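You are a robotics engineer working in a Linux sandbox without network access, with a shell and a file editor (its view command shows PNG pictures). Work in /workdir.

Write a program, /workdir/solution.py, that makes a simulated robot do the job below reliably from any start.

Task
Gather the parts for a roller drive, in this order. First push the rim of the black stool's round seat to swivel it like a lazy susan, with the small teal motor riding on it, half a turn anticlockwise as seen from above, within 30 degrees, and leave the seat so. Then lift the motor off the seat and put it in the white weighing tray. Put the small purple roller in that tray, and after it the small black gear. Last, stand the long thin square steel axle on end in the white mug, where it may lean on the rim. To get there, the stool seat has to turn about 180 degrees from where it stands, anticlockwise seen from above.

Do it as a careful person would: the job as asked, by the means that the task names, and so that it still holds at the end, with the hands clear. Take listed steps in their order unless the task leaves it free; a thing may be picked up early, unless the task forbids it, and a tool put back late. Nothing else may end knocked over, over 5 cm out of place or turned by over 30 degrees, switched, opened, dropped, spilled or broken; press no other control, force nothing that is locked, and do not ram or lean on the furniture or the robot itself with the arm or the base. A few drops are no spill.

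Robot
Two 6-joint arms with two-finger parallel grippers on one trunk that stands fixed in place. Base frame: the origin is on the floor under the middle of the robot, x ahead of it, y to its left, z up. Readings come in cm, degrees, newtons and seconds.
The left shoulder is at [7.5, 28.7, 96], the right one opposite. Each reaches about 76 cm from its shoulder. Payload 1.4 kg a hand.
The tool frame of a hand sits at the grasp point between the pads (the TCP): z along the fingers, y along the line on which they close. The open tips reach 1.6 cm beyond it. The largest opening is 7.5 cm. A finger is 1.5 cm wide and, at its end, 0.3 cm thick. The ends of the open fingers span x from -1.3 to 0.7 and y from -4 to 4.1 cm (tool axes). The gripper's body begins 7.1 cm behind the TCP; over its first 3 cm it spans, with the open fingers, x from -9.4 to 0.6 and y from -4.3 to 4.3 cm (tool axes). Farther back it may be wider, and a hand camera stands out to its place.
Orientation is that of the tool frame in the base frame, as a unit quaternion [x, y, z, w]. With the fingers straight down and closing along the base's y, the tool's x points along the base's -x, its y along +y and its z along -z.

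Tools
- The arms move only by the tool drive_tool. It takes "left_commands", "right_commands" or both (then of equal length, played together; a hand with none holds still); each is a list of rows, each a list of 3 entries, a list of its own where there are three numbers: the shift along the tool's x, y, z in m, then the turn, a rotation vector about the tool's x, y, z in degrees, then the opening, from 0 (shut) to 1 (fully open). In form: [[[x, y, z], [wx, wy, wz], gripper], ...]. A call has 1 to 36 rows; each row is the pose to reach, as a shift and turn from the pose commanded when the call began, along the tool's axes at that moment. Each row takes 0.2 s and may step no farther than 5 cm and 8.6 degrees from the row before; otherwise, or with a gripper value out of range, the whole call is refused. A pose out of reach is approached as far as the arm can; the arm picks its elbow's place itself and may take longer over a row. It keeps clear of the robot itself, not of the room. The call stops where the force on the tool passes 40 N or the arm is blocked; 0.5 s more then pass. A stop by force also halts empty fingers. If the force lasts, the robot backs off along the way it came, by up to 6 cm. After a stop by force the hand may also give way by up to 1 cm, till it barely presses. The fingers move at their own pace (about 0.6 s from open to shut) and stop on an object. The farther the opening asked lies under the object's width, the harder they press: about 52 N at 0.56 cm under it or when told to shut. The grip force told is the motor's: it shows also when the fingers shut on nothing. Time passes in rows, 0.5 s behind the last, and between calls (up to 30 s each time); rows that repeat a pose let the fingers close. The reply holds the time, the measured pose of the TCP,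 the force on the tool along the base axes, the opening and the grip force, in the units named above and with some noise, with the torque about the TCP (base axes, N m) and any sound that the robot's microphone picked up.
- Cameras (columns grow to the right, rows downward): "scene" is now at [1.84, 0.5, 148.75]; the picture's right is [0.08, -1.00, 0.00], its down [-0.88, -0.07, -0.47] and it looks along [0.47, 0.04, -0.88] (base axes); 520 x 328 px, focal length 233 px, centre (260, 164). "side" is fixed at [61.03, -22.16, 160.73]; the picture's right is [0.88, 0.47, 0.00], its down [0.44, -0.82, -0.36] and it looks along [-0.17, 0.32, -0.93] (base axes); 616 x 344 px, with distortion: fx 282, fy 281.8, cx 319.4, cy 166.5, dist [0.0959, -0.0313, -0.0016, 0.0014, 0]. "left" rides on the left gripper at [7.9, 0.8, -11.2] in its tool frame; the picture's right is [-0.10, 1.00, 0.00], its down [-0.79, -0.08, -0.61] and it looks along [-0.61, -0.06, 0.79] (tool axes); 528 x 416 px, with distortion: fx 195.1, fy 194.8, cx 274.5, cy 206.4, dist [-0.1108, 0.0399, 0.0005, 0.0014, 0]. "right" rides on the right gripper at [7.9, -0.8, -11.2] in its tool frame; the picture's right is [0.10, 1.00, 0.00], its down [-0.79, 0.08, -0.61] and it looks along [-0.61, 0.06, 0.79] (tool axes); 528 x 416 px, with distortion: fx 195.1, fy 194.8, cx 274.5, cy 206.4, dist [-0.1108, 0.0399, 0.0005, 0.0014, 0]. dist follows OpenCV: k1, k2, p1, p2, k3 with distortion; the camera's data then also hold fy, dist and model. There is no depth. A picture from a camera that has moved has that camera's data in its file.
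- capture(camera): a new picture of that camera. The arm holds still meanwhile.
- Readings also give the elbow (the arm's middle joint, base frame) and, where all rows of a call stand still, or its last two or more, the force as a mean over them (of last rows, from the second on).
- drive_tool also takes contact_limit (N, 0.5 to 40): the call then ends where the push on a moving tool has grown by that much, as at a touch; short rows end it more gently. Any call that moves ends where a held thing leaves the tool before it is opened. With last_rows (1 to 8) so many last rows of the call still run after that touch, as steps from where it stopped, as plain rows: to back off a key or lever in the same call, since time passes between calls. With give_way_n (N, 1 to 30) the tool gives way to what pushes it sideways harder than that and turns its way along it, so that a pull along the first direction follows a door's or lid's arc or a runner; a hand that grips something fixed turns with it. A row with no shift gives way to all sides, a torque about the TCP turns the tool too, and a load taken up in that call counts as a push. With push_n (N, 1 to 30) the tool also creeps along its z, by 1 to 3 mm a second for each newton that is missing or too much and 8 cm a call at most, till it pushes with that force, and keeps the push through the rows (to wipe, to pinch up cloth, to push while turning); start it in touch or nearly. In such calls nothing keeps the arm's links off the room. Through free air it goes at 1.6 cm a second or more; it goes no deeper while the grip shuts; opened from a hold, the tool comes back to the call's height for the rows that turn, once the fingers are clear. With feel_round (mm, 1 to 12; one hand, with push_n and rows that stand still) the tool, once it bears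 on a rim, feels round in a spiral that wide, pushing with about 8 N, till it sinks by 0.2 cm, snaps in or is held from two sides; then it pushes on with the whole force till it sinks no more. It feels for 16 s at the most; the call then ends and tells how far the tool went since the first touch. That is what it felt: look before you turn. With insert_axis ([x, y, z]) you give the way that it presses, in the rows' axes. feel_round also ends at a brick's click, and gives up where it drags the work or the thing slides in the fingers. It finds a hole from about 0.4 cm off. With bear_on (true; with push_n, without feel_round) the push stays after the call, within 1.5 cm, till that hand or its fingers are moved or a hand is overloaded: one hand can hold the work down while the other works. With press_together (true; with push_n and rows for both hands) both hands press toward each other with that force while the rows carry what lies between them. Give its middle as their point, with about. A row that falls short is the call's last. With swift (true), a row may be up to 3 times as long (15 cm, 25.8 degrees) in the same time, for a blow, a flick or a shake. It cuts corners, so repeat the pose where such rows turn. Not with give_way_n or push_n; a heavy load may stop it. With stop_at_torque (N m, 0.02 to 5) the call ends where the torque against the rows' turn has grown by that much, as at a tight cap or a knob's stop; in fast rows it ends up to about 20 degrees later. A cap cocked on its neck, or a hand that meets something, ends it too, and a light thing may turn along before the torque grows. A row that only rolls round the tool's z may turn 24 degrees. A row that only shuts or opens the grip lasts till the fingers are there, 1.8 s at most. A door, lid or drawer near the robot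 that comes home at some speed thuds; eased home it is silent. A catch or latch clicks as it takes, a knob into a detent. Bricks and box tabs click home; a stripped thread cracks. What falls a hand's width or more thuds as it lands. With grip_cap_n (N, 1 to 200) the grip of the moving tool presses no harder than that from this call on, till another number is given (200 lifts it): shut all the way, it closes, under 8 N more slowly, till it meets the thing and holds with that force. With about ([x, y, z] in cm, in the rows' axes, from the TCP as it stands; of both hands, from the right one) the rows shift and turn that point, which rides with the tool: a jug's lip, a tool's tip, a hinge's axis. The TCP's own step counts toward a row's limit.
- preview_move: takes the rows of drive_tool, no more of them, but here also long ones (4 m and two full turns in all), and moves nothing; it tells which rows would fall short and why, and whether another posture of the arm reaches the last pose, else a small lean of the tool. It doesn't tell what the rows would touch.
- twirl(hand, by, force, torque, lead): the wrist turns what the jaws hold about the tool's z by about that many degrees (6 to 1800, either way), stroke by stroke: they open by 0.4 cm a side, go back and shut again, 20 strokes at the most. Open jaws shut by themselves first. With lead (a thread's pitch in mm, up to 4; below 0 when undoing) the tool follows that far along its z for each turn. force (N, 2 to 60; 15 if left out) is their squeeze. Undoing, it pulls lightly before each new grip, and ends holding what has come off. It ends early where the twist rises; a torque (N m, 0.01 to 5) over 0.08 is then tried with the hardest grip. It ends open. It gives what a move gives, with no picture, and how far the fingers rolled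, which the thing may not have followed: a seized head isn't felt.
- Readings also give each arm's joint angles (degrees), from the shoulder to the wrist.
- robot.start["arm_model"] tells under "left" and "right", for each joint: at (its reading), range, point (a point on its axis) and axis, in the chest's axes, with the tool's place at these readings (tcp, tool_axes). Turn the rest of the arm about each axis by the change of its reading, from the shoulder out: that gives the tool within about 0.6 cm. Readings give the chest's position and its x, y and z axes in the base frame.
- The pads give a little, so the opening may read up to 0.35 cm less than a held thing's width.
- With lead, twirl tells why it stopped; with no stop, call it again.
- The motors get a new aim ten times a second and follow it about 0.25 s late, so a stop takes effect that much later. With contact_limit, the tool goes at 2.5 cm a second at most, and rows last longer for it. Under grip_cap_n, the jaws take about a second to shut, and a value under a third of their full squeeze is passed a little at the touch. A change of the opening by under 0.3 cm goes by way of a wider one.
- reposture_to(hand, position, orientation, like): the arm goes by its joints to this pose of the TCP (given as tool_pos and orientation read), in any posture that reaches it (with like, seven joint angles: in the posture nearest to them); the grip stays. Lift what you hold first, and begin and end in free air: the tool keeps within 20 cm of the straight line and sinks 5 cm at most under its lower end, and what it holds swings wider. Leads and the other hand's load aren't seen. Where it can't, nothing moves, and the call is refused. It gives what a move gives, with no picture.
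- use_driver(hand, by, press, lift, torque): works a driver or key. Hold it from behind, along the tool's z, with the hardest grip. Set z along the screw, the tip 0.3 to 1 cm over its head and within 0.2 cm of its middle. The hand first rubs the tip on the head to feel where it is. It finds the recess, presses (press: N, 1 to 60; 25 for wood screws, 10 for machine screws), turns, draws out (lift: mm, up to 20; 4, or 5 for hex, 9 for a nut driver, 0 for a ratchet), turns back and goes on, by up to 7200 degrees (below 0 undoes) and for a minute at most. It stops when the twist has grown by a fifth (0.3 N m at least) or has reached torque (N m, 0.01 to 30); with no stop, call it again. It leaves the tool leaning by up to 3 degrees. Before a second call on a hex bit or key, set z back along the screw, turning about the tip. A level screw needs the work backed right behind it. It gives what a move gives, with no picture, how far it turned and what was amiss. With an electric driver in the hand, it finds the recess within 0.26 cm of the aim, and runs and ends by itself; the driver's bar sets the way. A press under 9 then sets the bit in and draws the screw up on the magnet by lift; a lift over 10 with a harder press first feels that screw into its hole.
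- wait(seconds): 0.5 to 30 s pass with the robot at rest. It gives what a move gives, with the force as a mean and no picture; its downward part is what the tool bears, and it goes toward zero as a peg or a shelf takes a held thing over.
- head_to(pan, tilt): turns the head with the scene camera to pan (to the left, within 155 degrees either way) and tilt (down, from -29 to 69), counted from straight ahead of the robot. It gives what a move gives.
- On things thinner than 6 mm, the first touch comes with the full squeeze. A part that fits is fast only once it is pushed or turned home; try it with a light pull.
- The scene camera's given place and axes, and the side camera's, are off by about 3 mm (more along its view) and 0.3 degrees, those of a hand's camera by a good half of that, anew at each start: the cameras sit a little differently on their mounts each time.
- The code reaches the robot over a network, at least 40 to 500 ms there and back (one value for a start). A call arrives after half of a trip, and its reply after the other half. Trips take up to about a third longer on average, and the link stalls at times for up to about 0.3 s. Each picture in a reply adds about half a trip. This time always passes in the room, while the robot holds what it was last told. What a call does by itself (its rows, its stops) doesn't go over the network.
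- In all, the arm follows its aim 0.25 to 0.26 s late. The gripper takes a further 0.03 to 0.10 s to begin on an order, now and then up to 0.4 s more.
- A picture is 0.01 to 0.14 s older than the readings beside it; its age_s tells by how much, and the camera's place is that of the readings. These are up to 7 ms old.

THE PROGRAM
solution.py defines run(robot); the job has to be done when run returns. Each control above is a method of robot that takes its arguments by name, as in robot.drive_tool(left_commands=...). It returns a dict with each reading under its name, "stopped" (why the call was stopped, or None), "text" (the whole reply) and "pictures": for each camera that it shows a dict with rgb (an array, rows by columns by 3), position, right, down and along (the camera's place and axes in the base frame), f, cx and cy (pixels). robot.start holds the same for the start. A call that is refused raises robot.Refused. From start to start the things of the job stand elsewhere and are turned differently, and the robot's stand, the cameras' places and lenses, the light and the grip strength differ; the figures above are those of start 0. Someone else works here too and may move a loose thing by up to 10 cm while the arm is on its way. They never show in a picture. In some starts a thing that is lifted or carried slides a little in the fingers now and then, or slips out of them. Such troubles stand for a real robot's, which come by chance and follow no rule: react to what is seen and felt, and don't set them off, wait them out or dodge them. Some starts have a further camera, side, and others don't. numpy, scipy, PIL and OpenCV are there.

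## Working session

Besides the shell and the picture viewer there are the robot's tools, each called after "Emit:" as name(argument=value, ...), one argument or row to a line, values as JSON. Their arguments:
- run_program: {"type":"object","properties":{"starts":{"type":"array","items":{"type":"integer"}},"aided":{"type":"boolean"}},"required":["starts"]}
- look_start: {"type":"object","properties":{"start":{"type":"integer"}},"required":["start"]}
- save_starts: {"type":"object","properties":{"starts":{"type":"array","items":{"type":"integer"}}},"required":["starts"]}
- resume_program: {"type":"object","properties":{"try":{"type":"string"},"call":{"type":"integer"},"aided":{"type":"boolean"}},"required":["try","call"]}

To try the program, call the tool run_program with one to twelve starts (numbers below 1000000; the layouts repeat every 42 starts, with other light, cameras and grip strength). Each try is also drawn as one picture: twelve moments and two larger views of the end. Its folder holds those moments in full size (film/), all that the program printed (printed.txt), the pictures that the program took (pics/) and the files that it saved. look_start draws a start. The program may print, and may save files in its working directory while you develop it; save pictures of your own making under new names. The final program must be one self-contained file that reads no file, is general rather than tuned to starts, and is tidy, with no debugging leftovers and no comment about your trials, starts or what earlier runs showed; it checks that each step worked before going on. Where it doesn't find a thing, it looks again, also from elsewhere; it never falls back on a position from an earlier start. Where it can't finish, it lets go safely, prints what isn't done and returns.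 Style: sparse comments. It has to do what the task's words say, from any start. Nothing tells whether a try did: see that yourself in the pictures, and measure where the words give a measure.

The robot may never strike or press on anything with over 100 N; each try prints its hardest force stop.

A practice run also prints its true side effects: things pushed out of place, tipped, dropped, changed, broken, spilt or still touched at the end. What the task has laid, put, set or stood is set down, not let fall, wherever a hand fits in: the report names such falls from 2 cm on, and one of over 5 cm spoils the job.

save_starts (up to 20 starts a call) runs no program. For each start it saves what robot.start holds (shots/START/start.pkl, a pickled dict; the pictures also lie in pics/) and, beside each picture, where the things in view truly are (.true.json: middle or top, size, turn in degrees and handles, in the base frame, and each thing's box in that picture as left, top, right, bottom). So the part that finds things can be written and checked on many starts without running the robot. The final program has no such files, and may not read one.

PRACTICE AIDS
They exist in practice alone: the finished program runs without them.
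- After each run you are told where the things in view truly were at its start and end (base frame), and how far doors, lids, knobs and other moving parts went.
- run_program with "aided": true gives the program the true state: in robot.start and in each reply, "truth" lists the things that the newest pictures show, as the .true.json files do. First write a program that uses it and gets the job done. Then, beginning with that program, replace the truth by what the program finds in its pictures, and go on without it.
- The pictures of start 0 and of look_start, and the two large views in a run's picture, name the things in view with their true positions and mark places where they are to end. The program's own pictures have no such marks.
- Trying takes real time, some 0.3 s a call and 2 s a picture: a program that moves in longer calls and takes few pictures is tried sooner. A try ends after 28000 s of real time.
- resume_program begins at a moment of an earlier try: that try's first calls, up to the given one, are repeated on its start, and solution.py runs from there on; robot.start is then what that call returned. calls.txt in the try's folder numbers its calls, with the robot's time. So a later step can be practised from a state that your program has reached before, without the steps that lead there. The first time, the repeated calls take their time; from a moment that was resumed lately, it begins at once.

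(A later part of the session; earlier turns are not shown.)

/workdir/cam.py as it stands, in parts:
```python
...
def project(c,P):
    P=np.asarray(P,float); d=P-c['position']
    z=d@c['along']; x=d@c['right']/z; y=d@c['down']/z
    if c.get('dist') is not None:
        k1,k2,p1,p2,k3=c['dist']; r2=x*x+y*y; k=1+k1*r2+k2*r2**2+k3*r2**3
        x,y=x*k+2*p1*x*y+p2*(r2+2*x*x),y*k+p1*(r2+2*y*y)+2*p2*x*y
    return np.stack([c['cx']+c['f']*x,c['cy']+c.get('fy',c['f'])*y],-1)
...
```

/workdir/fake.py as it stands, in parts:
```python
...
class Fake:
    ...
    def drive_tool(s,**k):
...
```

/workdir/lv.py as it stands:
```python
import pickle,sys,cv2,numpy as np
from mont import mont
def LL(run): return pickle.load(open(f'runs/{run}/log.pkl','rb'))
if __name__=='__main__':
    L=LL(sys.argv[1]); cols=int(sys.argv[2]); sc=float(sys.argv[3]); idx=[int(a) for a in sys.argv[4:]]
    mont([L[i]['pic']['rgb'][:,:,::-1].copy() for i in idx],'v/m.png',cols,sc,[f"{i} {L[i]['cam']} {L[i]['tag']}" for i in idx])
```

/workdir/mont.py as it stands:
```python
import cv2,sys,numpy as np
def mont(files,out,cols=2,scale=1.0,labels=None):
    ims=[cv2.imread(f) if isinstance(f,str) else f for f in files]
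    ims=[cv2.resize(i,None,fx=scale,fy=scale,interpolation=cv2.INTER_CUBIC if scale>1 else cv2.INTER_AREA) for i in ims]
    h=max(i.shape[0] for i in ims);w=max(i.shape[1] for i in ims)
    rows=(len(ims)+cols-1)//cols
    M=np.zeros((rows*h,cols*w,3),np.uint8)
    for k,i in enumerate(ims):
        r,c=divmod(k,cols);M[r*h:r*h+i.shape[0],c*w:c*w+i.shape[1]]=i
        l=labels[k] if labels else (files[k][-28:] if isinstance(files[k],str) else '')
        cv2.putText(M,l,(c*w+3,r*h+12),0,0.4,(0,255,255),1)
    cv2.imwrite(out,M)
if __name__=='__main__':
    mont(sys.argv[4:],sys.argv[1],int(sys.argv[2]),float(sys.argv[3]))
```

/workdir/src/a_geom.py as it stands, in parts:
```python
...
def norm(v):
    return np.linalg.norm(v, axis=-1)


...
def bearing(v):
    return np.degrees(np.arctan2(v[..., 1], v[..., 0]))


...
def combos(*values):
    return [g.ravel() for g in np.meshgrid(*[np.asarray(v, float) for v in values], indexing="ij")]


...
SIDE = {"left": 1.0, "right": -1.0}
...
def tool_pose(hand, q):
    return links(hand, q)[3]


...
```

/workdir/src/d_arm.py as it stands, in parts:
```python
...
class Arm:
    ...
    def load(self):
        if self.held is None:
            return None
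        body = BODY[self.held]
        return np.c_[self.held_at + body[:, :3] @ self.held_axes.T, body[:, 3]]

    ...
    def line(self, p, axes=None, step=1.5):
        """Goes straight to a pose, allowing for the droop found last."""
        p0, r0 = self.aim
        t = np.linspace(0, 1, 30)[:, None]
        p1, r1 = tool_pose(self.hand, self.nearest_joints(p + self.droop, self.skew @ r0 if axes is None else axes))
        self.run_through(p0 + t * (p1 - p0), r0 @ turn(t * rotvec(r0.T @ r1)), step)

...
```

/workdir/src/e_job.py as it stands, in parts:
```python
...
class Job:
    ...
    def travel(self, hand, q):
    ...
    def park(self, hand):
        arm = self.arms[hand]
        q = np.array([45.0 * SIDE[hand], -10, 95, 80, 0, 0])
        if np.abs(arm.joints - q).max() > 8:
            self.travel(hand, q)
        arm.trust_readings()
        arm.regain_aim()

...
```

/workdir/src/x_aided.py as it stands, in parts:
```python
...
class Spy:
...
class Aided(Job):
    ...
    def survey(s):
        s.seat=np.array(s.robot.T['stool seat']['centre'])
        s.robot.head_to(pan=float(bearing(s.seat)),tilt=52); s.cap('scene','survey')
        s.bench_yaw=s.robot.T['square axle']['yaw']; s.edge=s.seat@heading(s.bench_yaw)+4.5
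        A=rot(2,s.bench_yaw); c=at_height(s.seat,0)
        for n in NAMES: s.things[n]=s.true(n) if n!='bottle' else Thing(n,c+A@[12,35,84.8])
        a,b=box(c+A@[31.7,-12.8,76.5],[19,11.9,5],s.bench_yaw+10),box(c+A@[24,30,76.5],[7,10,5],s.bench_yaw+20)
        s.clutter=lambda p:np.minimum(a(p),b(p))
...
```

Emit:
resume_program(
  try="008_start13",
  call=48,
  aided=true,
)

```text
start 13: the program ran to its end; ended at 122 s after 12 calls; force stops 1, the hardest at 40 N; side effects: stool seat is still touched; stock motor was dragged, not carried; picture: runs/009_start13/film.png
truly, at the start (base frame, cm): stool seat middle [45.0, 5.0, 46.3], turned to -0.0 degrees (shut 0.0, open 360.0); spare motor middle [44.7, 2.1, 51.1], turned 12.0 degrees; weighing tray middle [76.6, 7.0, 76.2], turned -174.0 degrees; roller middle [55.3, 14.3, 75.0], turned 116.0 degrees; small spur gear middle [53.1, 23.8, 74.6], turned 122.0 degrees; square axle middle [67.1, -15.0, 74.3], turned 0.0 degrees; mug middle [79.8, 28.0, 78.7], turned 91.0 degrees; power strip switch middle [71.7, -26.4, 77.7], turned to -9.0 degrees (shut -9.0, open 9.0); lid middle [57.0, 40.0, 95.0], turned -90.0 degrees; lift stick middle [72.6, -11.3, 79.7], turned to -0.0 degrees (shut -24.0, open 24.0); water bottle middle [57.0, 40.0, 84.6], turned -90.0 degrees; rear clamp middle [63.2, -64.2, 89.0], turned to 0.0 degrees (shut -40.0, open 0.0); claw button middle [74.9, -9.1, 78.4], slid to -0.0 (shut 0.0, open 0.2); power strip middle [79.7, -23.1, 75.8], turned 23.0 degrees; controller power button middle [77.1, -9.8, 78.4], slid to -0.0 (shut 0.0, open 0.2); game controller middle [76.7, -7.8, 75.9], turned -170.0 degrees
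truly, at the end (base frame, cm): stool seat middle [45.0, 5.0, 46.3], turned to 177.4 degrees (shut 0.0, open 360.0); spare motor middle [45.4, 7.9, 51.1], turned -171.0 degrees; weighing tray middle [76.6, 7.0, 76.2], turned -174.0 degrees; roller middle [55.3, 14.3, 75.0], turned 116.0 degrees; small spur gear middle [53.1, 23.8, 74.6], turned 122.0 degrees; square axle middle [67.1, -15.0, 74.3], turned 0.0 degrees; mug middle [79.8, 28.0, 78.7], turned 91.0 degrees; hood flap middle [59.8, -60.2, 113.0], turned to 0.0 degrees (shut 0.0, open -75.0); sponge middle [69.0, 35.0, 75.6]; swivel stool middle [45.0, 5.0, 21.5], turned -90.0 degrees; water bottle middle [57.0, 40.0, 84.6], turned -90.0 degrees; claw button middle [74.9, -9.1, 78.4], slid to -0.0 (shut 0.0, open 0.2); game controller middle [76.7, -7.8, 75.9], turned -170.0 degrees; lift stick middle [72.6, -11.3, 79.7], turned to -0.0 degrees (shut -24.0, open 24.0)
truly, parts that move: stool seat turns from 0 (shut) to 360 (open) degrees: -0 at the start, -0 to 177.5 on the way, 177.4 at the end; power strip switch turns from -9 (shut) to 9 (open) degrees: -9 at the start, -9 to -9 on the way, -9 at the end; lift stick turns from -24 (shut) to 24 (open) degrees: -0 at the start, -0 to -0 on the way, -0 at the end; rear clamp turns from -40 (shut) to 0 (open) degrees: 0 at the start, 0 to 0 on the way, 0 at the end; claw button slides from 0 (shut) to 2 (open) mm: -0 at the start, -0 to -0 on the way, -0 at the end; controller power button slides from 0 (shut) to 2 (open) mm: -0 at the start, -0 to -0 on the way, -0 at the end; omni wheel turns from 0 (shut) to 360 (open) degrees: 0 at the start, 0 to 0 on the way, 0 at the end; omni wheel turns from 0 (shut) to 360 (open) degrees: 0 at the start, 0 to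 0 on the way, 0 at the end
```

```bash
cd /workdir && cat runs/009_start13/out.txt; python3 lv.py 009_start13 3 0.9 0 4 5
```

```text
[43.87, 9.84, 54.13] [-2.0, 1.2, 3.0] [-0.01, 0.04, -0.04] [26.1, 80.1, 0.0, 107.1, -42.3, 72.8, -55.6] 
[44.24, 9.57, 53.83] [-1.3, 1.0, 2.9] [0.0, -0.07, -0.02] [26.2, 81.1, 0.0, 105.6, -42.3, 72.8, -55.5] 
[44.5, 9.2, 53.45] [-2.2, 1.8, 3.6] [-0.04, -0.05, -0.04] [26.6, 82.0, 0.0, 104.1, -42.0, 73.0, -55.2] 
[44.6, 9.1, 53.17] [-4.0, 3.7, 11.8] [0.12, 0.63, -0.27] [26.6, 82.5, 0.0, 102.9, -40.6, 73.1, -54.9] 
[44.68, 9.09, 52.98] [-6.7, 7.6, 21.7] [0.14, 1.11, -0.31] [26.6, 82.5, 0.0, 101.6, -38.1, 73.2, -54.3] 
[44.67, 9.09, 52.94] [-11.1, 11.0, 29.3] [0.19, 1.41, -0.32] [26.6, 82.5, 0.0, 101.5, -37.9, 73.3, -54.2] 
[44.66, 9.12, 53.12] [-0.6, 0.2, 1.8] [0.07, 0.28, 0.0] [26.5, 82.2, 0.0, 101.7, -37.9, 73.1, -54.2] stopped in row 2 (left hand): 
```

View /workdir/v/m.png

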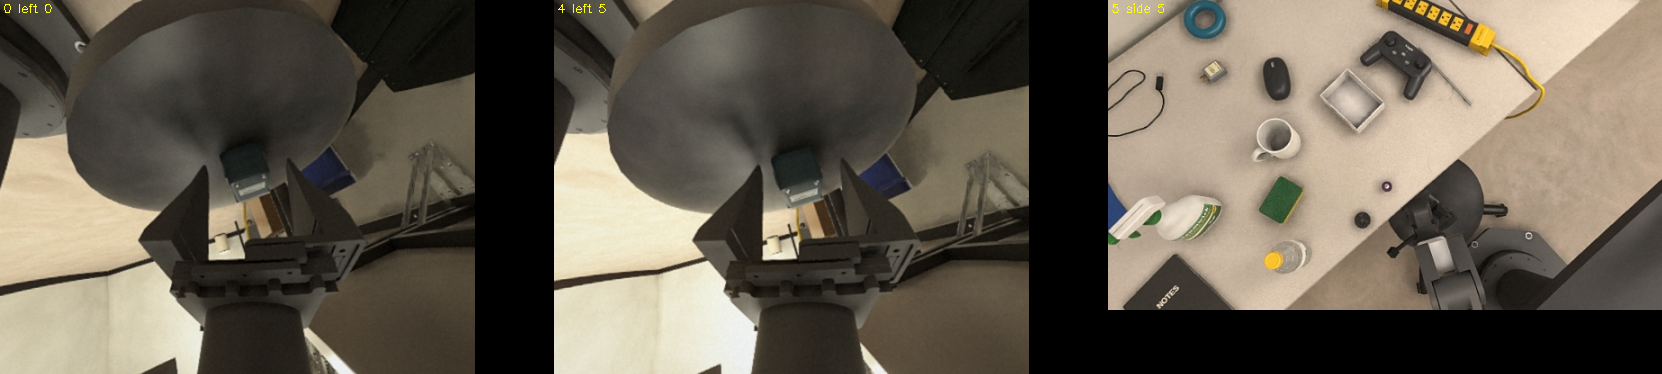

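```bash
cd /workdir && sed -n '160,167p' runs/008_start13/calls.txt | tr '\n' ';' | cut -c1-700; echo; sed -n '77,86p' runs/008_start23/calls.txt | tr '\n' ';' ; echo; grep -h "lower " runs/008_start{1,13,34}/out.txt | cut -c1-150 | head -24; python3 - <<'E'
from lv import *
ims=[];lab=[]
for s,k in((13,0),(13,3),(23,0)):
    L=[l for l in LL(f'008_start{s}') if l['tag']=='close tray']; l=L[k]
    print(s,l['n'],l['r']['left_tool_pos'],l['r']['left_joint angles'],l['r']['left_contact_force']); ims.append(l['pic']['rgb'][:300,:,::-1].copy())
mont(ims,'v/m.png',3,1)
E
```

```text
160 367.6 s drive_tool;161 367.9 s capture;162 371.3 s drive_tool;163 371.6 s capture;164 373.6 s drive_tool;165 375.6 s drive_tool;166 377.9 s drive_tool;167 378.2 s capture;

77 185.8 s drive_tool;78 188.9 s drive_tool;79 189.1 s capture;80 191.3 s drive_tool;81 192.8 s drive_tool;82 194.1 s drive_tool;83 195.4 s drive_tool;84 196.7 s drive_tool;85 199.2 s drive_tool;86 201.7 s drive_tool;
    lower 1.4 at [0.09 0.06 0.03] moved 0.06 droop [ 0.13  0.11 -0.53] F [-7.7, 2.8, 7.4] rot [ 0.31  0.02 -0.01]
    lower 1.4 at [0.12 0.   0.14] moved 0.06 droop [ 0.11  0.04 -0.56] F [-6.5, 3.3, 6.1] rot [ 0.17 -0.47 -0.12]
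    lower 1.4 at [0.11 0.05 0.5 ] moved 0.07 droop [-0.08 -0.02 -0.49] F [7.1, 1.8, 7.6] rot [ 0.1  -0.4  -0.05]
    lower 1.4 at [ 0.87 -0.17  0.57] moved 0.01 droop [ 0.29  0.14 -0.26] F [-1.9, 0.1, 5.1] rot [-1.01 -2.94  0.13]
    lower 1.4 at [ 0.25 -0.05  0.8 ] moved 0.11 droop [-0.63  0.39 -0.57] F [-2.4, -0.1, 8.2] rot [-0.76 -1.72  0.03]
    lower 1.4 at [0.08 0.08 0.57] moved 0.09 droop [ 0.07  0.17 -0.53] F [-8.9, 2.3, 10.5] rot [ 0.02 -0.36 -0.26]
    lower 1.4 at [ 0.89 -0.39  0.32] moved -0.05 droop [ 1.5  -0.62  0.85] F [-6.9, 2.4, 1.4] rot [-0.12 -0.91 -0.  ]
    lower 1.4 at [ 0.33 -0.02  0.05] moved 0.10 droop [ 0.31  0.11 -0.18] F [-6.9, 0.7, 11.9] rot [ 0.16 -0.07  0.12]
    lower 1.4 at [ 0.06 -0.19 -0.02] moved 0.09 droop [ 0.1  -0.23 -0.41] F [-7.5, 1.2, 9.1] rot [-0.36 -0.01  0.06]
    lower 2.3 at [ 0.08 -0.16 -0.09] moved 0.07 droop [ 0.1  -0.23 -0.41] F [-10.2, 0.7, 13.4] rot [-0.47 -0.05  0.42]
    lower 1.4 at [0.14 0.01 0.02] moved 1.07 droop [-0.01  0.02  0.66] F [-6.1, 1.1, 2.3] rot [-0.11 -0.49  0.19]
    lower 2.3 at [ 0.25 -0.03 -0.03] moved 0.05 droop [-0.01  0.02  0.66] F [-2.1, 0.7, 2.9] rot [-0.2  -0.85  0.28]
    lower 1.4 at [ 0.13 -0.04  0.09] moved 0.03 droop [ 0.1  -0.02 -0.31] F [-3.0, 3.3, 8.2] rot [-0.04 -0.54  0.31]
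    lower 1.4 at [ 0.11 -0.38  1.23] moved 0.04 droop [-0.01 -0.36 -0.23] F [-3.1, 0.2, 4.9] rot [ 1.71 -2.14  0.65]
13 163 [70.58, 7.32, 84.65] [23.0, 67.6, 0.0, 46.9, 9.4, 108.3, 13.0] [-14.9, 7.6, 1.1]
13 213 [70.73, 9.27, 88.49] [17.6, 74.0, 0.0, 20.6, 35.5, 93.3, 15.0] [-7.4, 1.7, 2.9]
23 79 [68.35, 3.68, 82.04] [22.3, 64.6, 0.0, 60.3, -3.9, 89.0, 5.7] [3.3, -2.0, -2.3]
```

View /workdir/v/m.png

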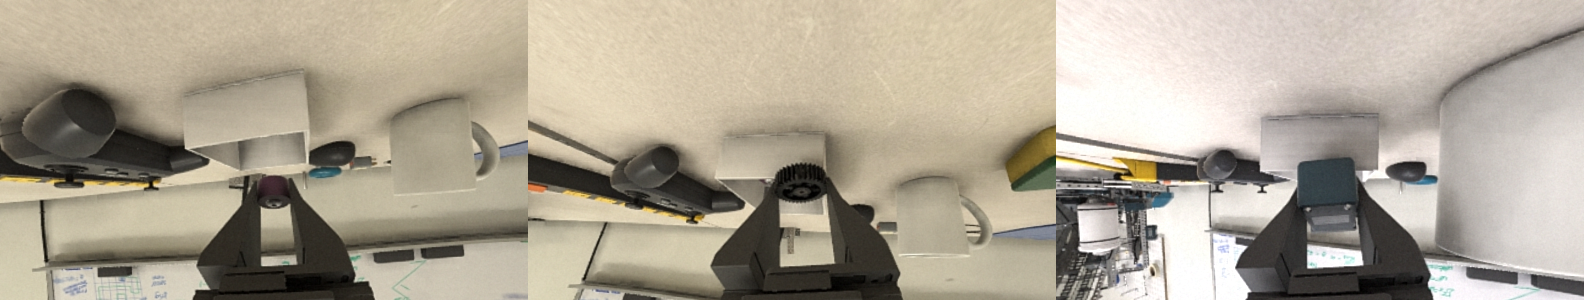

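```bash
cd /workdir && cat > solution.py <<'E'
import pickle,numpy as np
from scipy.spatial.transform import Rotation as R
def run(robot):
    out=open('out.txt','w'); L=[]
    def show(r,t=''): print(t,r['left_tool_pos'],r['left_contact_force'],r['left_moment'],r['left_joint angles'],(r.get('stopped') or '')[:60],file=out)
    show(robot.start); A=R.from_quat(robot.start['left_orientation']).as_matrix()
    rad=np.array(robot.start['left_tool_pos'])-[6,30,96]; rad[2]=0; rad/=np.linalg.norm(rad); up=np.array([0,0,1.])
    def mv(d,n,t):
        r=robot.drive_tool(left_commands=[[(A.T@d/100*(i+1)/n).tolist(),[0,0,0],0] for i in range(n)]); show(r,t); return r
    for c in('left','side'): L.append(dict(cam=c,tag='',pic=robot.capture(camera=c)['pictures'][c]))
    for k in range(3): mv(-0.7*up,3,'down slow')
    for c in('left','side'): L.append(dict(cam=c,tag='',pic=robot.capture(camera=c)['pictures'][c]))
    mv(2.1*up,10,'up slow'); mv(-2.1*up,3,'down fast'); mv(2.1*up,3,'up fast'); mv(-1.5*rad,8,'in slow'); mv(1.5*rad,8,'out slow'); mv(-1.5*rad,2,'in fast');mv(1.5*rad,2,'out fast')
    pickle.dump(L,open('log.pkl','wb'))
E
```

```text
(no output)
```

Emit:
resume_program(
  try="008_start13",
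  call=164,
)

```text
start 13: the program ran to its end; ended at 393 s after 14 calls; force stops 9, the hardest at 40 N; side effects: spacer big is still touched; stock motor was dragged, not carried; picture: runs/010_start13/film.png
truly, at the start (base frame, cm): stool seat middle [45.0, 5.0, 46.3], turned to -0.0 degrees (shut 0.0, open 360.0); spare motor middle [44.7, 2.1, 51.1], turned 12.0 degrees; weighing tray middle [76.6, 7.0, 76.2], turned -174.0 degrees; roller middle [55.3, 14.3, 75.0], turned 116.0 degrees; small spur gear middle [53.1, 23.8, 74.6], turned 122.0 degrees; square axle middle [67.1, -15.0, 74.3], turned 0.0 degrees; mug middle [79.8, 28.0, 78.7], turned 91.0 degrees; power strip switch middle [71.7, -26.4, 77.7], turned to -9.0 degrees (shut -9.0, open 9.0); lid middle [57.0, 40.0, 95.0], turned -90.0 degrees; lift stick middle [72.6, -11.3, 79.7], turned to -0.0 degrees (shut -24.0, open 24.0); water bottle middle [57.0, 40.0, 84.6], turned -90.0 degrees; rear clamp middle [63.2, -64.2, 89.0], turned to 0.0 degrees (shut -40.0, open 0.0); claw button middle [74.9, -9.1, 78.4], slid to -0.0 (shut 0.0, open 0.2); power strip middle [79.7, -23.1, 75.8], turned 23.0 degrees; controller power button middle [77.1, -9.8, 78.4], slid to -0.0 (shut 0.0, open 0.2); game controller middle [76.7, -7.8, 75.9], turned -170.0 degrees
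truly, at the end (base frame, cm): stool seat middle [45.0, 5.0, 46.3], turned to 178.0 degrees (shut 0.0, open 360.0); spare motor middle [45.3, 7.7, 51.1], turned -174.0 degrees; weighing tray middle [75.7, 7.3, 76.2], turned -173.0 degrees; roller middle [72.6, 8.8, 81.4], turned 121.0 degrees; small spur gear middle [53.1, 23.8, 74.6], turned 122.0 degrees; square axle middle [67.1, -15.0, 74.3], turned 0.0 degrees; mug middle [79.8, 28.0, 78.7], turned 91.0 degrees; claw button middle [74.9, -9.1, 78.4], slid to -0.0 (shut 0.0, open 0.2); conveyor button middle [78.9, -8.4, 78.4], slid to -0.0 (shut 0.0, open 0.2); game controller middle [76.7, -7.8, 75.9], turned -170.0 degrees; controller power button middle [77.1, -9.8, 78.4], slid to -0.0 (shut 0.0, open 0.2); lift stick middle [72.6, -11.3, 79.7], turned to -0.0 degrees (shut -24.0, open 24.0); drive stick middle [81.8, -9.7, 79.7], turned to 0.0 degrees (shut -24.0, open 24.0); computer mouse middle [93.9, 17.5, 75.9], turned -28.0 degrees; sponge middle [69.0, 35.0, 75.6]; power strip middle [79.7, -23.1, 75.8], turned 23.0 degrees
truly, parts that move: stool seat turns from 0 (shut) to 360 (open) degrees: -0 at the start, -0 to 178 on the way, 178 at the end; power strip switch turns from -9 (shut) to 9 (open) degrees: -9 at the start, -9 to -9 on the way, -9 at the end; lift stick turns from -24 (shut) to 24 (open) degrees: -0 at the start, -0 to -0 on the way, -0 at the end; rear clamp turns from -40 (shut) to 0 (open) degrees: 0 at the start, 0 to 0 on the way, 0 at the end; claw button slides from 0 (shut) to 2 (open) mm: -0 at the start, -0 to -0 on the way, -0 at the end; controller power button slides from 0 (shut) to 2 (open) mm: -0 at the start, -0 to -0 on the way, -0 at the end; hood flap turns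 from 0 (shut) to -75 (open) degrees: 0 at the start, 0 to 0 on the way, 0 at the end; surface cleaner trigger turns from 0 (shut) to 20 (open) degrees: -0 at the start, -0 to -0 on the way, -0 at the end
```

```bash
cd /workdir && cat runs/010_start13/out.txt
```

```text
 [72.91, 7.6, 84.67] [-10.9, 3.8, 1.5] [-0.05, -0.05, -0.05] [22.6, 80.3, 0.0, 22.2, 20.8, 111.5, 14.8] 
down slow [72.71, 7.61, 83.08] [12.3, -5.8, -1.9] [0.04, 0.13, -0.01] [22.7, 78.9, 0.0, 28.8, 15.7, 111.7, 15.0] stopped in row 3 (left hand): the force on the tool passed i
down slow [72.82, 7.58, 82.98] [5.5, -2.3, -0.8] [0.01, 0.04, 0.01] [22.7, 78.6, 0.0, 29.8, 14.3, 111.7, 15.0] 
down slow [72.9, 7.53, 82.96] [-8.6, 2.9, 0.4] [0.04, -0.02, -0.05] [22.7, 78.4, 0.0, 30.7, 13.2, 111.7, 15.0] 
up slow [72.68, 7.65, 83.82] [1.6, -0.3, -2.2] [-0.01, -0.05, 0.0] [22.7, 77.5, 0.0, 30.0, 15.4, 111.7, 15.0] 
down fast [72.98, 7.5, 83.5] [-1.5, 0.0, 0.1] [0.02, 0.1, -0.03] [22.7, 78.1, 0.0, 30.4, 13.4, 111.7, 15.0] 
up fast [72.6, 7.67, 83.68] [-8.9, 3.4, -1.1] [-0.06, -0.12, 0.01] [22.7, 77.5, 0.0, 30.3, 15.4, 111.7, 15.0] 
in slow [71.44, 8.08, 84.24] [12.3, -4.5, -2.0] [0.02, 0.06, 0.04] [22.7, 69.8, 0.0, 44.8, 8.1, 111.7, 15.0] 
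out slow [72.83, 7.6, 85.09] [-14.8, 6.6, -0.4] [-0.04, -0.11, 0.01] [22.7, 75.9, 0.0, 31.1, 14.9, 111.7, 15.0] 
in fast [71.29, 8.12, 83.49] [15.9, -5.8, -1.4] [0.06, 0.14, -0.01] [22.8, 70.8, 0.0, 43.7, 9.4, 111.7, 15.0] 
out fast [73.17, 7.48, 86.17] [-15.1, 5.9, 0.0] [-0.04, -0.07, 0.04] [22.7, 75.6, 0.0, 30.3, 14.6, 111.7, 15.0] 
```

```bash
cd /workdir && cat > src/x_exp.py <<'E'
def run(robot):
    spy=Spy(robot); j=Aided(spy); D=[]
    for h in SIDE: j.park(h)
    j.survey(); a=j.arms['left']; rng=np.random.default_rng(0)
    for q0 in ([-22,70,40,15,10,0],[-25,66,116,-42,-17,50]):
        q0=np.array(q0,float); j.travel('left',q0); q=q0
        for k in range(40):
            q=q0+rng.uniform(-1,1,6)*[2,2,4,4,4,4]
            p,r=tool_pose('left',q); a.line(p,r,step=0.7)
            D.append((q,a.joints,a.pos,a.axes,j.readings['left_contact_force']))
    j.park('left')
    pickle.dump(D,open('D.pkl','wb'))
E
cat src/a_geom.py src/b_world.py src/d_arm.py src/e_job.py src/x_aided.py > solution.py; echo >> solution.py; cat src/x_exp.py >> solution.py
```

```text
(no output)
```

Emit:
run_program(
  starts=[13,1],
  aided=true,
)

```text
start 13: the program ran to its end; ended at 229 s after 90 calls; force stops 0; side effects: none; picture: runs/011_start13/film.png
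truly, at the start (base frame, cm): stool seat middle [45.0, 5.0, 46.3], turned to -0.0 degrees (shut 0.0, open 360.0); spare motor middle [44.7, 2.1, 51.1], turned 12.0 degrees; weighing tray middle [76.6, 7.0, 76.2], turned -174.0 degrees; roller middle [55.3, 14.3, 75.0], turned 116.0 degrees; small spur gear middle [53.1, 23.8, 74.6], turned 122.0 degrees; square axle middle [67.1, -15.0, 74.3], turned 0.0 degrees; mug middle [79.8, 28.0, 78.7], turned 91.0 degrees; power strip switch middle [71.7, -26.4, 77.7], turned to -9.0 degrees (shut -9.0, open 9.0); lid middle [57.0, 40.0, 95.0], turned -90.0 degrees; lift stick middle [72.6, -11.3, 79.7], turned to -0.0 degrees (shut -24.0, open 24.0); water bottle middle [57.0, 40.0, 84.6], turned -90.0 degrees; rear clamp middle [63.2, -64.2, 89.0], turned to 0.0 degrees (shut -40.0, open 0.0); claw button middle [74.9, -9.1, 78.4], slid to -0.0 (shut 0.0, open 0.2); power strip middle [79.7, -23.1, 75.8], turned 23.0 degrees; controller power button middle [77.1, -9.8, 78.4], slid to -0.0 (shut 0.0, open 0.2); game controller middle [76.7, -7.8, 75.9], turned -170.0 degrees
truly, at the end (base frame, cm): stool seat middle [45.0, 5.0, 46.3], turned to -0.0 degrees (shut 0.0, open 360.0); spare motor middle [44.7, 2.1, 51.1], turned 12.0 degrees; weighing tray middle [77.0, 6.6, 76.2], turned -173.0 degrees; roller middle [55.3, 14.3, 75.0], turned 116.0 degrees; small spur gear middle [53.1, 23.8, 74.6], turned 122.0 degrees; square axle middle [67.1, -15.0, 74.3], turned 0.0 degrees; mug middle [79.8, 28.0, 78.7], turned 91.0 degrees; lid middle [57.0, 40.0, 95.0], turned -90.0 degrees; hood flap middle [59.8, -60.2, 113.0], turned to 0.0 degrees (shut 0.0, open -75.0); water bottle middle [57.0, 40.0, 84.6], turned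 -90.0 degrees
truly, parts that move: stool seat turns from 0 (shut) to 360 (open) degrees: -0 at the start, -0 to -0 on the way, -0 at the end; power strip switch turns from -9 (shut) to 9 (open) degrees: -9 at the start, -9 to -9 on the way, -9 at the end; lift stick turns from -24 (shut) to 24 (open) degrees: -0 at the start, -0 to -0 on the way, -0 at the end; rear clamp turns from -40 (shut) to 0 (open) degrees: 0 at the start, 0 to 0 on the way, 0 at the end; claw button slides from 0 (shut) to 2 (open) mm: -0 at the start, -0 to -0 on the way, -0 at the end; controller power button slides from 0 (shut) to 2 (open) mm: -0 at the start, -0 to -0 on the way, -0 at the end; hood flap turns from 0 (shut) to -75 (open) degrees: 0 at the start, 0 to 0 on the way, 0 at the end; conveyor button slides from 0 (shut) to 2 (open) mm: -0 at the start, -0 to -0 on the way, -0 at the end

start 1: the program ran to its end; ended at 213 s after 90 calls; force stops 0; side effects: none; picture: runs/011_start1/film.png
truly, at the start (base frame, cm): stool seat middle [45.0, 5.0, 46.3], turned to -0.0 degrees (shut 0.0, open 360.0); spare motor middle [44.9, -6.2, 51.1], turned -102.0 degrees; weighing tray middle [77.6, 13.5, 76.2], turned -152.0 degrees; roller middle [51.9, 9.8, 75.0], turned -83.0 degrees; small spur gear middle [58.2, 14.3, 74.6], turned -24.0 degrees; square axle middle [67.1, -15.0, 74.3], turned 0.0 degrees; mug middle [61.1, 22.8, 78.7], turned 173.0 degrees; power strip switch middle [71.7, -26.4, 77.7], turned to -9.0 degrees (shut -9.0, open 9.0); lift stick middle [72.6, -11.3, 79.7], turned to -0.0 degrees (shut -24.0, open 24.0); rear clamp middle [63.2, -64.2, 89.0], turned to 0.0 degrees (shut -40.0, open 0.0); power strip middle [79.7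, -23.1, 75.8], turned 23.0 degrees; hood flap middle [59.8, -60.2, 113.0], turned to 0.0 degrees (shut 0.0, open -75.0); lid middle [57.0, 40.0, 95.0], turned -90.0 degrees; omni wheel middle [51.3, -71.6, 77.5], turned to 0.0 degrees (shut 0.0, open 360.0); game controller middle [76.7, -7.8, 75.9], turned -170.0 degrees; omni wheel middle [74.4, -56.0, 77.5], turned to 0.0 degrees (shut 0.0, open 360.0)
truly, at the end (base frame, cm): stool seat middle [45.0, 5.0, 46.3], turned to -0.0 degrees (shut 0.0, open 360.0); spare motor middle [44.9, -6.2, 51.1], turned -102.0 degrees; weighing tray middle [77.6, 13.5, 76.2], turned -152.0 degrees; roller middle [51.9, 9.8, 75.0], turned -83.0 degrees; small spur gear middle [58.2, 14.3, 74.6], turned -24.0 degrees; square axle middle [67.1, -15.0, 74.3], turned 0.0 degrees; mug middle [61.1, 22.8, 78.7], turned 173.0 degrees; lid middle [57.0, 40.0, 95.0], turned -90.0 degrees; hood flap middle [59.8, -60.2, 113.0], turned to 0.0 degrees (shut 0.0, open -75.0); water bottle middle [57.0, 40.0, 84.6], turned -90.0 degrees
truly, parts that move: stool seat turns from 0 (shut) to 360 (open) degrees: -0 at the start, -0 to -0 on the way, -0 at the end; power strip switch turns from -9 (shut) to 9 (open) degrees: -9 at the start, -9 to -9 on the way, -9 at the end; lift stick turns from -24 (shut) to 24 (open) degrees: -0 at the start, -0 to -0 on the way, -0 at the end; rear clamp turns from -40 (shut) to 0 (open) degrees: 0 at the start, 0 to 0 on the way, 0 at the end; hood flap turns from 0 (shut) to -75 (open) degrees: 0 at the start, 0 to 0 on the way, 0 at the end; omni wheel turns from 0 (shut) to 360 (open) degrees: 0 at the start, 0 to 0 on the way, 0 at the end; omni wheel turns from 0 (shut) to 360 (open) degrees: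 0 at the start, 0 to 0 on the way, 0 at the end; omni wheel turns from 0 (shut) to 360 (open) degrees: 0 at the start, 0 to 0 on the way, 0 at the end
```

```bash
cd /workdir && python3 - <<'E'
import pickle,numpy as np,cv2
from solution import *
from mont import mont
np.set_printoptions(precision=2,suppress=True,linewidth=200)
ims=[];lab=[]
for s in (13,1):
    D=pickle.load(open(f'runs/011_start{s}/D.pkl','rb'))
    for part in (D[:40],D[40:]):
        c=np.array([d[0] for d in part]);m=np.array([d[1] for d in part]);P=np.array([d[2] for d in part]);F=np.array([d[4] for d in part])
        e=P-tool_pose('left',m)[0]; print(s,'fk',e.mean(0),e.std(0),'F',np.abs(F).max(0))
        r=(c-m)[1:];dm=np.diff(m,axis=0)
        for j in range(6):
            im=np.full((160,240,3),255,np.uint8); cv2.line(im,(0,80),(240,80),(200,200,200));cv2.line(im,(120,0),(120,160),(200,200,200)); cv2.rectangle(im,(0,0),(239,159),(0,0,0))
            for x,y in zip(dm[:,j],r[:,j]): cv2.circle(im,(int(120+x*20),int(80-y*35)),2,(0,0,200),-1)
            ims.append(im)
        print('  +',np.array([r[dm[:,j]>.25,j].mean() for j in range(6)]),np.array([r[dm[:,j]>.25,j].std() for j in range(6)]))
        print('  -',np.array([r[dm[:,j]<-.25,j].mean() for j in range(6)]),np.array([r[dm[:,j]<-.25,j].std() for j in range(6)]))
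mont(ims,'v/m.png',6,1)
E
```

```text
13 fk [ 0. -0.  0.] [0.02 0.04 0.04] F [17.9  7.7  3.1]
  + [ 0.16  0.44 -0.33  0.18  0.33  0.33] [0.07 0.58 0.36 0.4  0.19 0.18]
  - [-0.23 -0.16 -0.46 -0.02 -0.2  -0.28] [0.04 0.65 0.42 0.34 0.2  0.14]
13 fk [-0.  0.  0.] [0.03 0.02 0.02] F [5.7 3.8 8.4]
  + [ 0.28 -0.01  0.1  -0.77  0.47  0.39] [0.22 0.47 0.1  1.48 0.33 0.3 ]
  - [-0.28 -1.03 -0.85 -1.26 -0.47 -0.36] [0.13 0.25 0.44 1.4  0.41 0.29]
1 fk [0.   0.02 0.  ] [0.02 0.03 0.05] F [15.3  6.3  2.2]
  + [ 0.14  0.65 -0.25  0.22  0.28  0.36] [0.09 0.46 0.56 0.4  0.18 0.16]
  - [-0.21 -0.44 -0.28 -0.08 -0.26 -0.23] [0.05 0.53 0.81 0.42 0.24 0.11]
1 fk [-0.  0. -0.] [0.04 0.03 0.03] F [15.   6.2  7.9]
  + [ 0.38  0.5   0.13 -0.02  0.93 -0.08] [0.34 0.15 0.19 0.61 0.73 0.55]
  - [-0.19 -0.74 -1.15 -0.79  0.03 -0.51] [0.14 0.21 0.74 0.82 0.77 0.44]
```

View /workdir/v/m.png

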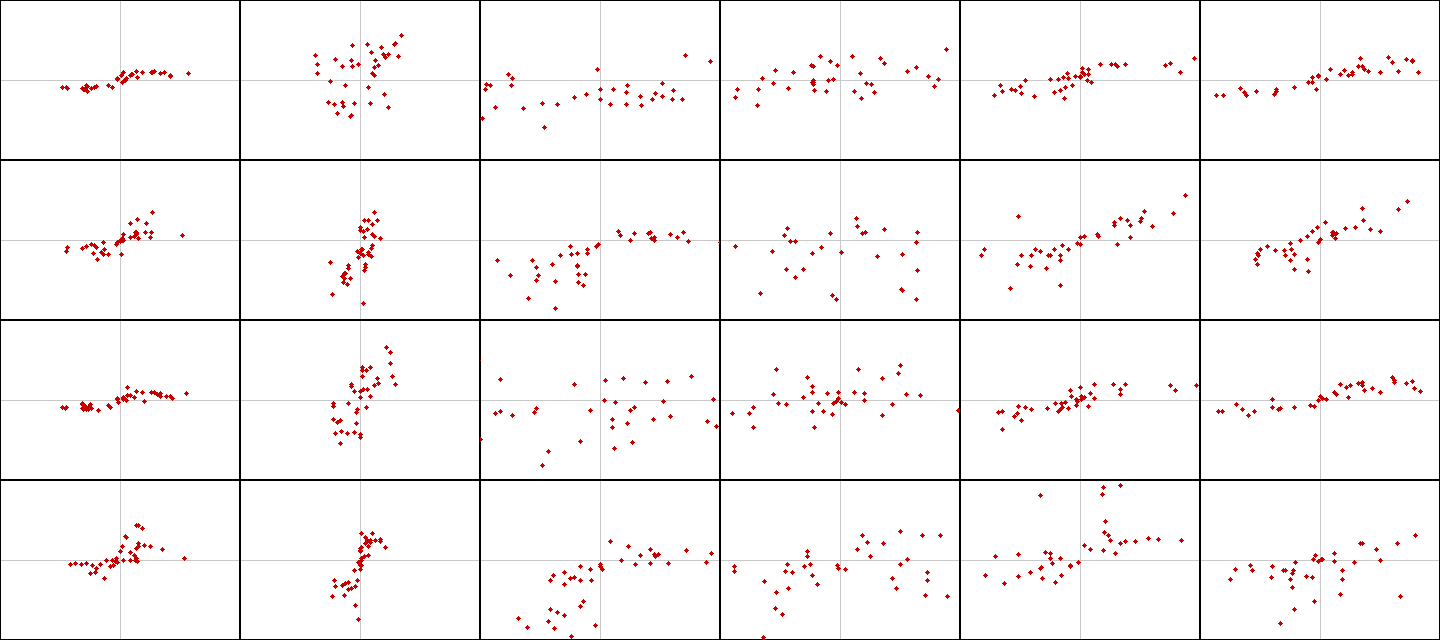

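```bash
cd /workdir && python3 - <<'E'
from lv import *
from cam import project
from solution import rot,combos
def wire(l,T,name='weighing tray'):
    t=T[name]; im=l['pic']['rgb'][:,:,::-1].copy()
    C=np.array(t['centre'])+(np.transpose(combos([-.5,.5],[-.5,.5],[-.5,.5]))*t['size'])@rot(2,t['yaw']).T
    uv=project(l['pic'],C)
    for i in range(8):
        for b in(1,2,4):
            if not i&b: cv2.line(im,tuple(uv[i].astype(int)),tuple(uv[i|b].astype(int)),(0,0,255))
    return im[:300]
ims=[]
for s,k in((13,0),(13,3),(23,0),(1,0)):
    l=[l for l in LL(f'008_start{s}') if l['tag']=='close tray'][k]; ims.append(wire(l,l['T'])); print(l['T']['weighing tray']['centre'],l['T']['roller']['centre'],l['T']['small spur gear']['centre'],l['T']['spare motor']['centre'],l['r']['left_tool_pos'],l['fresh'][:5])
    if s==13 and k==0: T=l['T']
L=LL('010_start13'); ims+=[wire(L[0],T),wire(L[2],T)]
mont(ims,'v/m.png',3,1)
E
```

```text
[76.6, 7.0, 76.2] [71.5, 8.2, 82.3] [53.1, 23.8, 74.6] [45.3, 7.7, 51.1] [70.58, 7.32, 84.65] ['stool seat', 'spare motor', 'weighing tray', 'roller', 'small spur gear']
[73.8, 7.9, 76.2] [73.2, 6.3, 75.3] [67.1, 11.0, 79.3] [45.3, 7.7, 51.1] [70.73, 9.27, 88.49] ['stool seat', 'spare motor', 'weighing tray', 'roller', 'small spur gear']
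[75.2, 0.5, 76.2] [56.7, -8.9, 75.0] [58.3, 14.2, 74.6] [69.2, 3.7, 80.8] [68.35, 3.68, 82.04] ['stool seat', 'spare motor', 'weighing tray', 'roller', 'small spur gear']
[77.6, 13.5, 76.2] [51.9, 9.8, 75.0] [58.2, 14.3, 74.6] [70.6, 13.9, 81.3] [69.88, 14.0, 82.28] ['stool seat', 'spare motor', 'weighing tray', 'roller', 'small spur gear']
```

View /workdir/v/m.png

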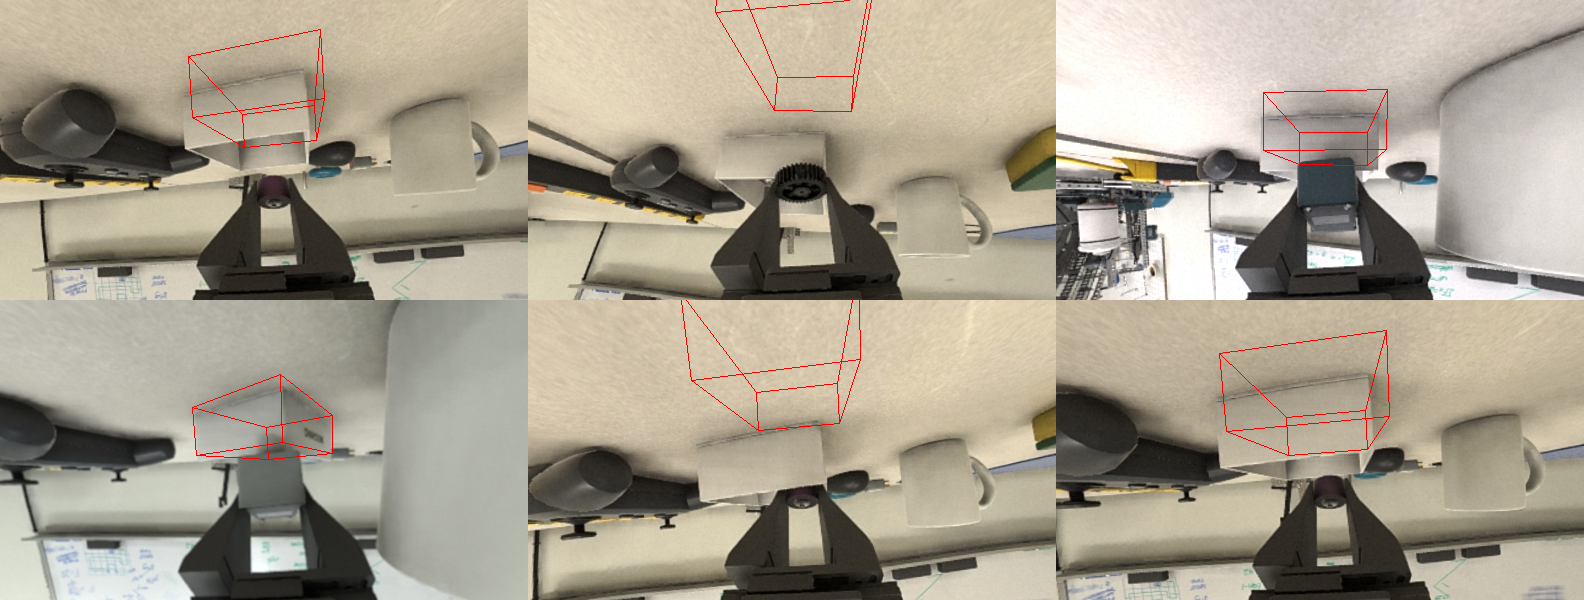

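```bash
cd /workdir && python3 - <<'E'
from lv import *
from solution import *
np.set_printoptions(precision=1,suppress=True,linewidth=200)
rows=[]
for run in ['007_start0','007_start12','007_start14']+[f'008_start{s}' for s in (1,2,5,10,13,20,23,25,34,35,37,39)]:
    ref=None
    for l in LL(run):
        t=l['tag'].split(); h=l['cam']
        if h=='scene': continue
        p=np.array(l['r'][h+'_tool_pos']); A=Rotation.from_quat(l['r'][h+'_orientation']).as_matrix()
        if t[0]=='lifted': n=t[1]; ref=(l['T'][NAMES[n]]['centre']-p)@A
        if l['tag']=='close tray' or t[0]=='down':
            e=l['T'][NAMES[n]]['centre']-p-A@ref; q=l['r'][h+'_joint angles']
            rows.append((q[3],run[9:],t[0][0]+h[0],e@rot(2,bearing(p-BASE[h]))))
rows.sort(key=lambda r:r[0])
print('; '.join(f'{r[0]:.0f} s{r[1]} {r[2]} {r[3]}' for r in rows if r[0]<36))
E=np.array([r[3] for r in rows if r[0]>=36]); print(E.mean(0),E.std(0),abs(E).max(0))
print(pickle.load(open('shots/13/start.pkl','rb'))['arm_model']['left']['joints'][3] if 'joints' in pickle.load(open('shots/13/start.pkl','rb'))['arm_model']['left'] else '')
E
```

```text
18 s2 dl [-0.2  0.4 -0.3]; 18 s12 cl [-0.3 -0.2  0.8]; 18 s1 dl [ 0.1 -0.4 -0.4]; 19 s14 cr [-0.   0.4 -0.3]; 20 s37 dl [-0.2  0.8  0.3]; 20 s12 dl [-0.8  0.2  0.4]; 20 s35 dl [-0.4  0.4 -0. ]; 21 s13 cl [-5.3 -0.1 -7.8]; 21 s34 dr [-0.4  0.8 -0.4]; 21 s39 dr [ 0.1 -0.2  0.1]; 21 s10 dl [-1.2 -0.8 -0.3]; 21 s14 cr [-0.2  0.4 -0.6]; 21 s14 cr [ 0.1 -0.3 -0.1]; 21 s5 dl [-0.2  0.1 -0. ]; 22 s10 cl [-1.3 -0.8 -1.1]; 22 s20 dr [-0.4 -0.1 -0.4]; 22 s14 dr [-0.1  0.3 -0.4]; 22 s25 cl [-0.  -0.3 -0.1]; 23 s23 dl [-1.  -0.2 -0.4]; 24 s25 dr [-0.3  0.1 -0.1]; 24 s35 dl [-0.5  0.5  0.4]; 24 s13 cl [-5.3 -0.2 -7.8]; 25 s12 cl [-0.8 -0.1  0.3]; 26 s37 dl [-0.3  0.2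  0.4]; 26 s14 cr [-0.1 -0.  -0.4]; 26 s10 dl [-0.4  0.1  0.3]; 26 s0 cl [-0.6 -0.5 -0.9]; 27 s39 dr [-0.5 -0.4  0.3]; 27 s12 cl [-0.7  0.   0.4]; 27 s1 cl [-0.3 -0.4 -0.3]; 27 s39 dr [-0.1 -0.2  0.2]; 28 s12 dl [-0.4 -0.1  0.5]; 28 s2 dl [ 0.  -0.3  0.3]; 28 s2 dl [-0.2  0.2 -0.3]; 28 s37 dl [-0.3  0.3  0.2]; 28 s35 dl [-0.4  0.3  0.2]; 28 s23 cl [-0.1  0.3  0. ]; 29 s12 cl [-0.7 -0.1  0. ]; 29 s12 dl [-0.4 -0.   0.5]; 30 s34 dr [-0.1  0.5 -0.3]; 31 s1 dl [-0.3 -0.1 -0.2]; 31 s0 dl [-0.5 -0.3 -0.9]; 33 s14 dr [ 0.1 -0.2 -0.1]; 34 s25 dl [-0.1 -0.1 -0.1]; 34 s10 dl [-0.3 -0.2 -0.5]; 34 s5 dl [-0.1  0.1  0.1]; 34 s14 dr [ 0.1 -0.2  0.1]; 34 s34 cr [-0.1  0.8 -0.5]; 34 s20 dr [-0.2  0.2 -0.3]; 35 s34 dr [ 0.  -0.  -0.2]; 36 s25 dl [-0.1 -0.1 -0. ]
[-0.1 -0.1 -0.1] [0.3 0.3 0.7] [1.7 0.6 3.6]
```

```bash
cd /workdir && for s in 1 2 5 10 20 23 25 34 35 37 39; do echo "== $s $(grep -E '^stroke' runs/008_start$s/out.txt | awk '{printf "%s>%s ",$2,$4}')"; grep -E "gripped axle|lifted axle|slipped|around|taken|^lowered -?[0-9]" runs/008_start$s/out.txt | sed -E 's/obj \[[^]]*\] //; s/ call [0-9]+//; s/ axle//; s/in tool //; s/ +/ /g; s/Setback: the slipped.*/SLIP/; s/(lowered -?[0-9]\.[0-9])[0-9]*/\1/; s/tilt /t/' | tr '\n' ';'; echo; done; grep -A3 "gripped axle" runs/008_start39/out.txt | head -4 | cut -c1-120
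```

```text
== 1 47>41 49>38 49>36 33>28 38>32 
 gripped w 0.49 t0 [-4.17 -0.89 3.94]; lifted w 0.49 t3 [-4.25 -1.07 4.22]; around w 5.51 t23 [5.54 0.51 0.8 ]; taken w 0.54 t22 [5.57 0.49 0.79];lowered 0.5;
== 2 57>52 46>49 41>42 39>40 
 gripped w 0.49 t1 [-3.8 0.34 4.05]; lifted w 0.49 t4 [-3.73 0.04 4.18]; around w 5.5 t17 [ 5.27 0.19 -0.06]; taken w 0.32 t18 [ 5.3 0.7 -0.15];lowered 0.5;
== 5 60>59 62>58 37>39 21>21 
 gripped w 0.5 t2 [-3.68 0.44 4.31]; lifted w 0.5 t5 [-3.66 0.07 4.5 ]; around w 5.49 t16 [4.65 0.67 0.66]; taken w 0.42 t20 [4.66 0.52 0.5 ];lowered -0.3;
== 10 50>51 45>44 45>46 40>40 
 gripped w 0.5 t1 [-4.22 0.29 3.44]; lifted w 0.5 t3 [-4.11 -0. 3.51]; around w 5.46 t17 [5.05 0.19 0.91]; taken w 0.36 t22 [5. 1.66 0.74];lowered 0.9;
== 20 59>52 41>26 53>53 52>49 
 gripped w 0.49 t0 [-3.41 0.01 4.39];SLIP; gripped w 0.49 t1 [-4.27 0.11 4.11]; lifted w 0.49 t3 [-4.18 0.04 4.19]; around w 5.49 t20 [5.4 1.13 0.36]; taken w 0.38 t23 [5.44 0.52 0.33];lowered -0.0;
== 23 59>45 34>27 55>44 30>27 38>29 
 gripped w 0.49 t2 [-3.85 0.35 4.44];SLIP; gripped w 0.49 t1 [-4.71 0.47 3.88]; lifted w 0.49 t3 [-4.67 0.33 4.07]; around w 5.51 t23 [4.25 0.28 0.06]; taken w 0.29 t25 [ 4.35 1.78 -0.02];lowered -0.1;
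== 25 50>43 45>38 48>44 51>47 
 gripped w 0.5 t0 [-4.63 -0.53 3.13]; lifted w 0.5 t2 [-4.49 -0.36 3.27]; around w 5.51 t20 [ 5.31 -0.25 0.38]; taken w 0.54 t21 [ 5.23 -0.03 0.32];lowered -0.6;
== 34 37>36 41>39 39>38 34>32 35>33 
 gripped w 0.49 t1 [-4.78 0.53 2.36]; lifted w 0.49 t2 [-4.86 0.5 2.61];lowered 1.2;
== 35 50>53 44>47 41>42 42>46 
 gripped w 0.49 t0 [-4.19 0.28 2.83]; lifted w 0.49 t4 [-4.22 0.13 2.98]; around w 5.5 t15 [ 4.46 -0.08 0.5 ]; taken w 0.49 t19 [ 4.49 -0.03 0.42];lowered -0.7;
== 37 61>58 67>68 54>52 
 gripped w 0.48 t0 [-3.38 -1. 5.21]; lifted w 0.48 t3 [-3.38 -1.02 5.53]; around w 5.5 t24 [5.61 1. 1.08]; taken w 0.53 t22 [5.59 0.12 0.92];lowered 0.2;
== 39 42>41 45>43 44>45 45>44 
 gripped w 0.5 t1 [-5.02 -0.36 2.14];SLIP; gripped w 0.5 t1 [-4.75 -0.31 2.12]; lifted w 0.5 t2 [-4.73 -0.39 2.28];lowered -0.3;
  gripped axle w 0.5 obj [46.7, -55.3, 74.3] tilt 1 in tool [-5.02 -0.36  2.14] call 165
Setback: the axle slipped out of the right hand
  STOP 169 stopped in row 1 (right hand): the held thing left the tool; the commanded pose is now the measured one
Setback: stopped in row 1 (right hand): the held thing left the tool; the commanded pose is now the measured one
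```

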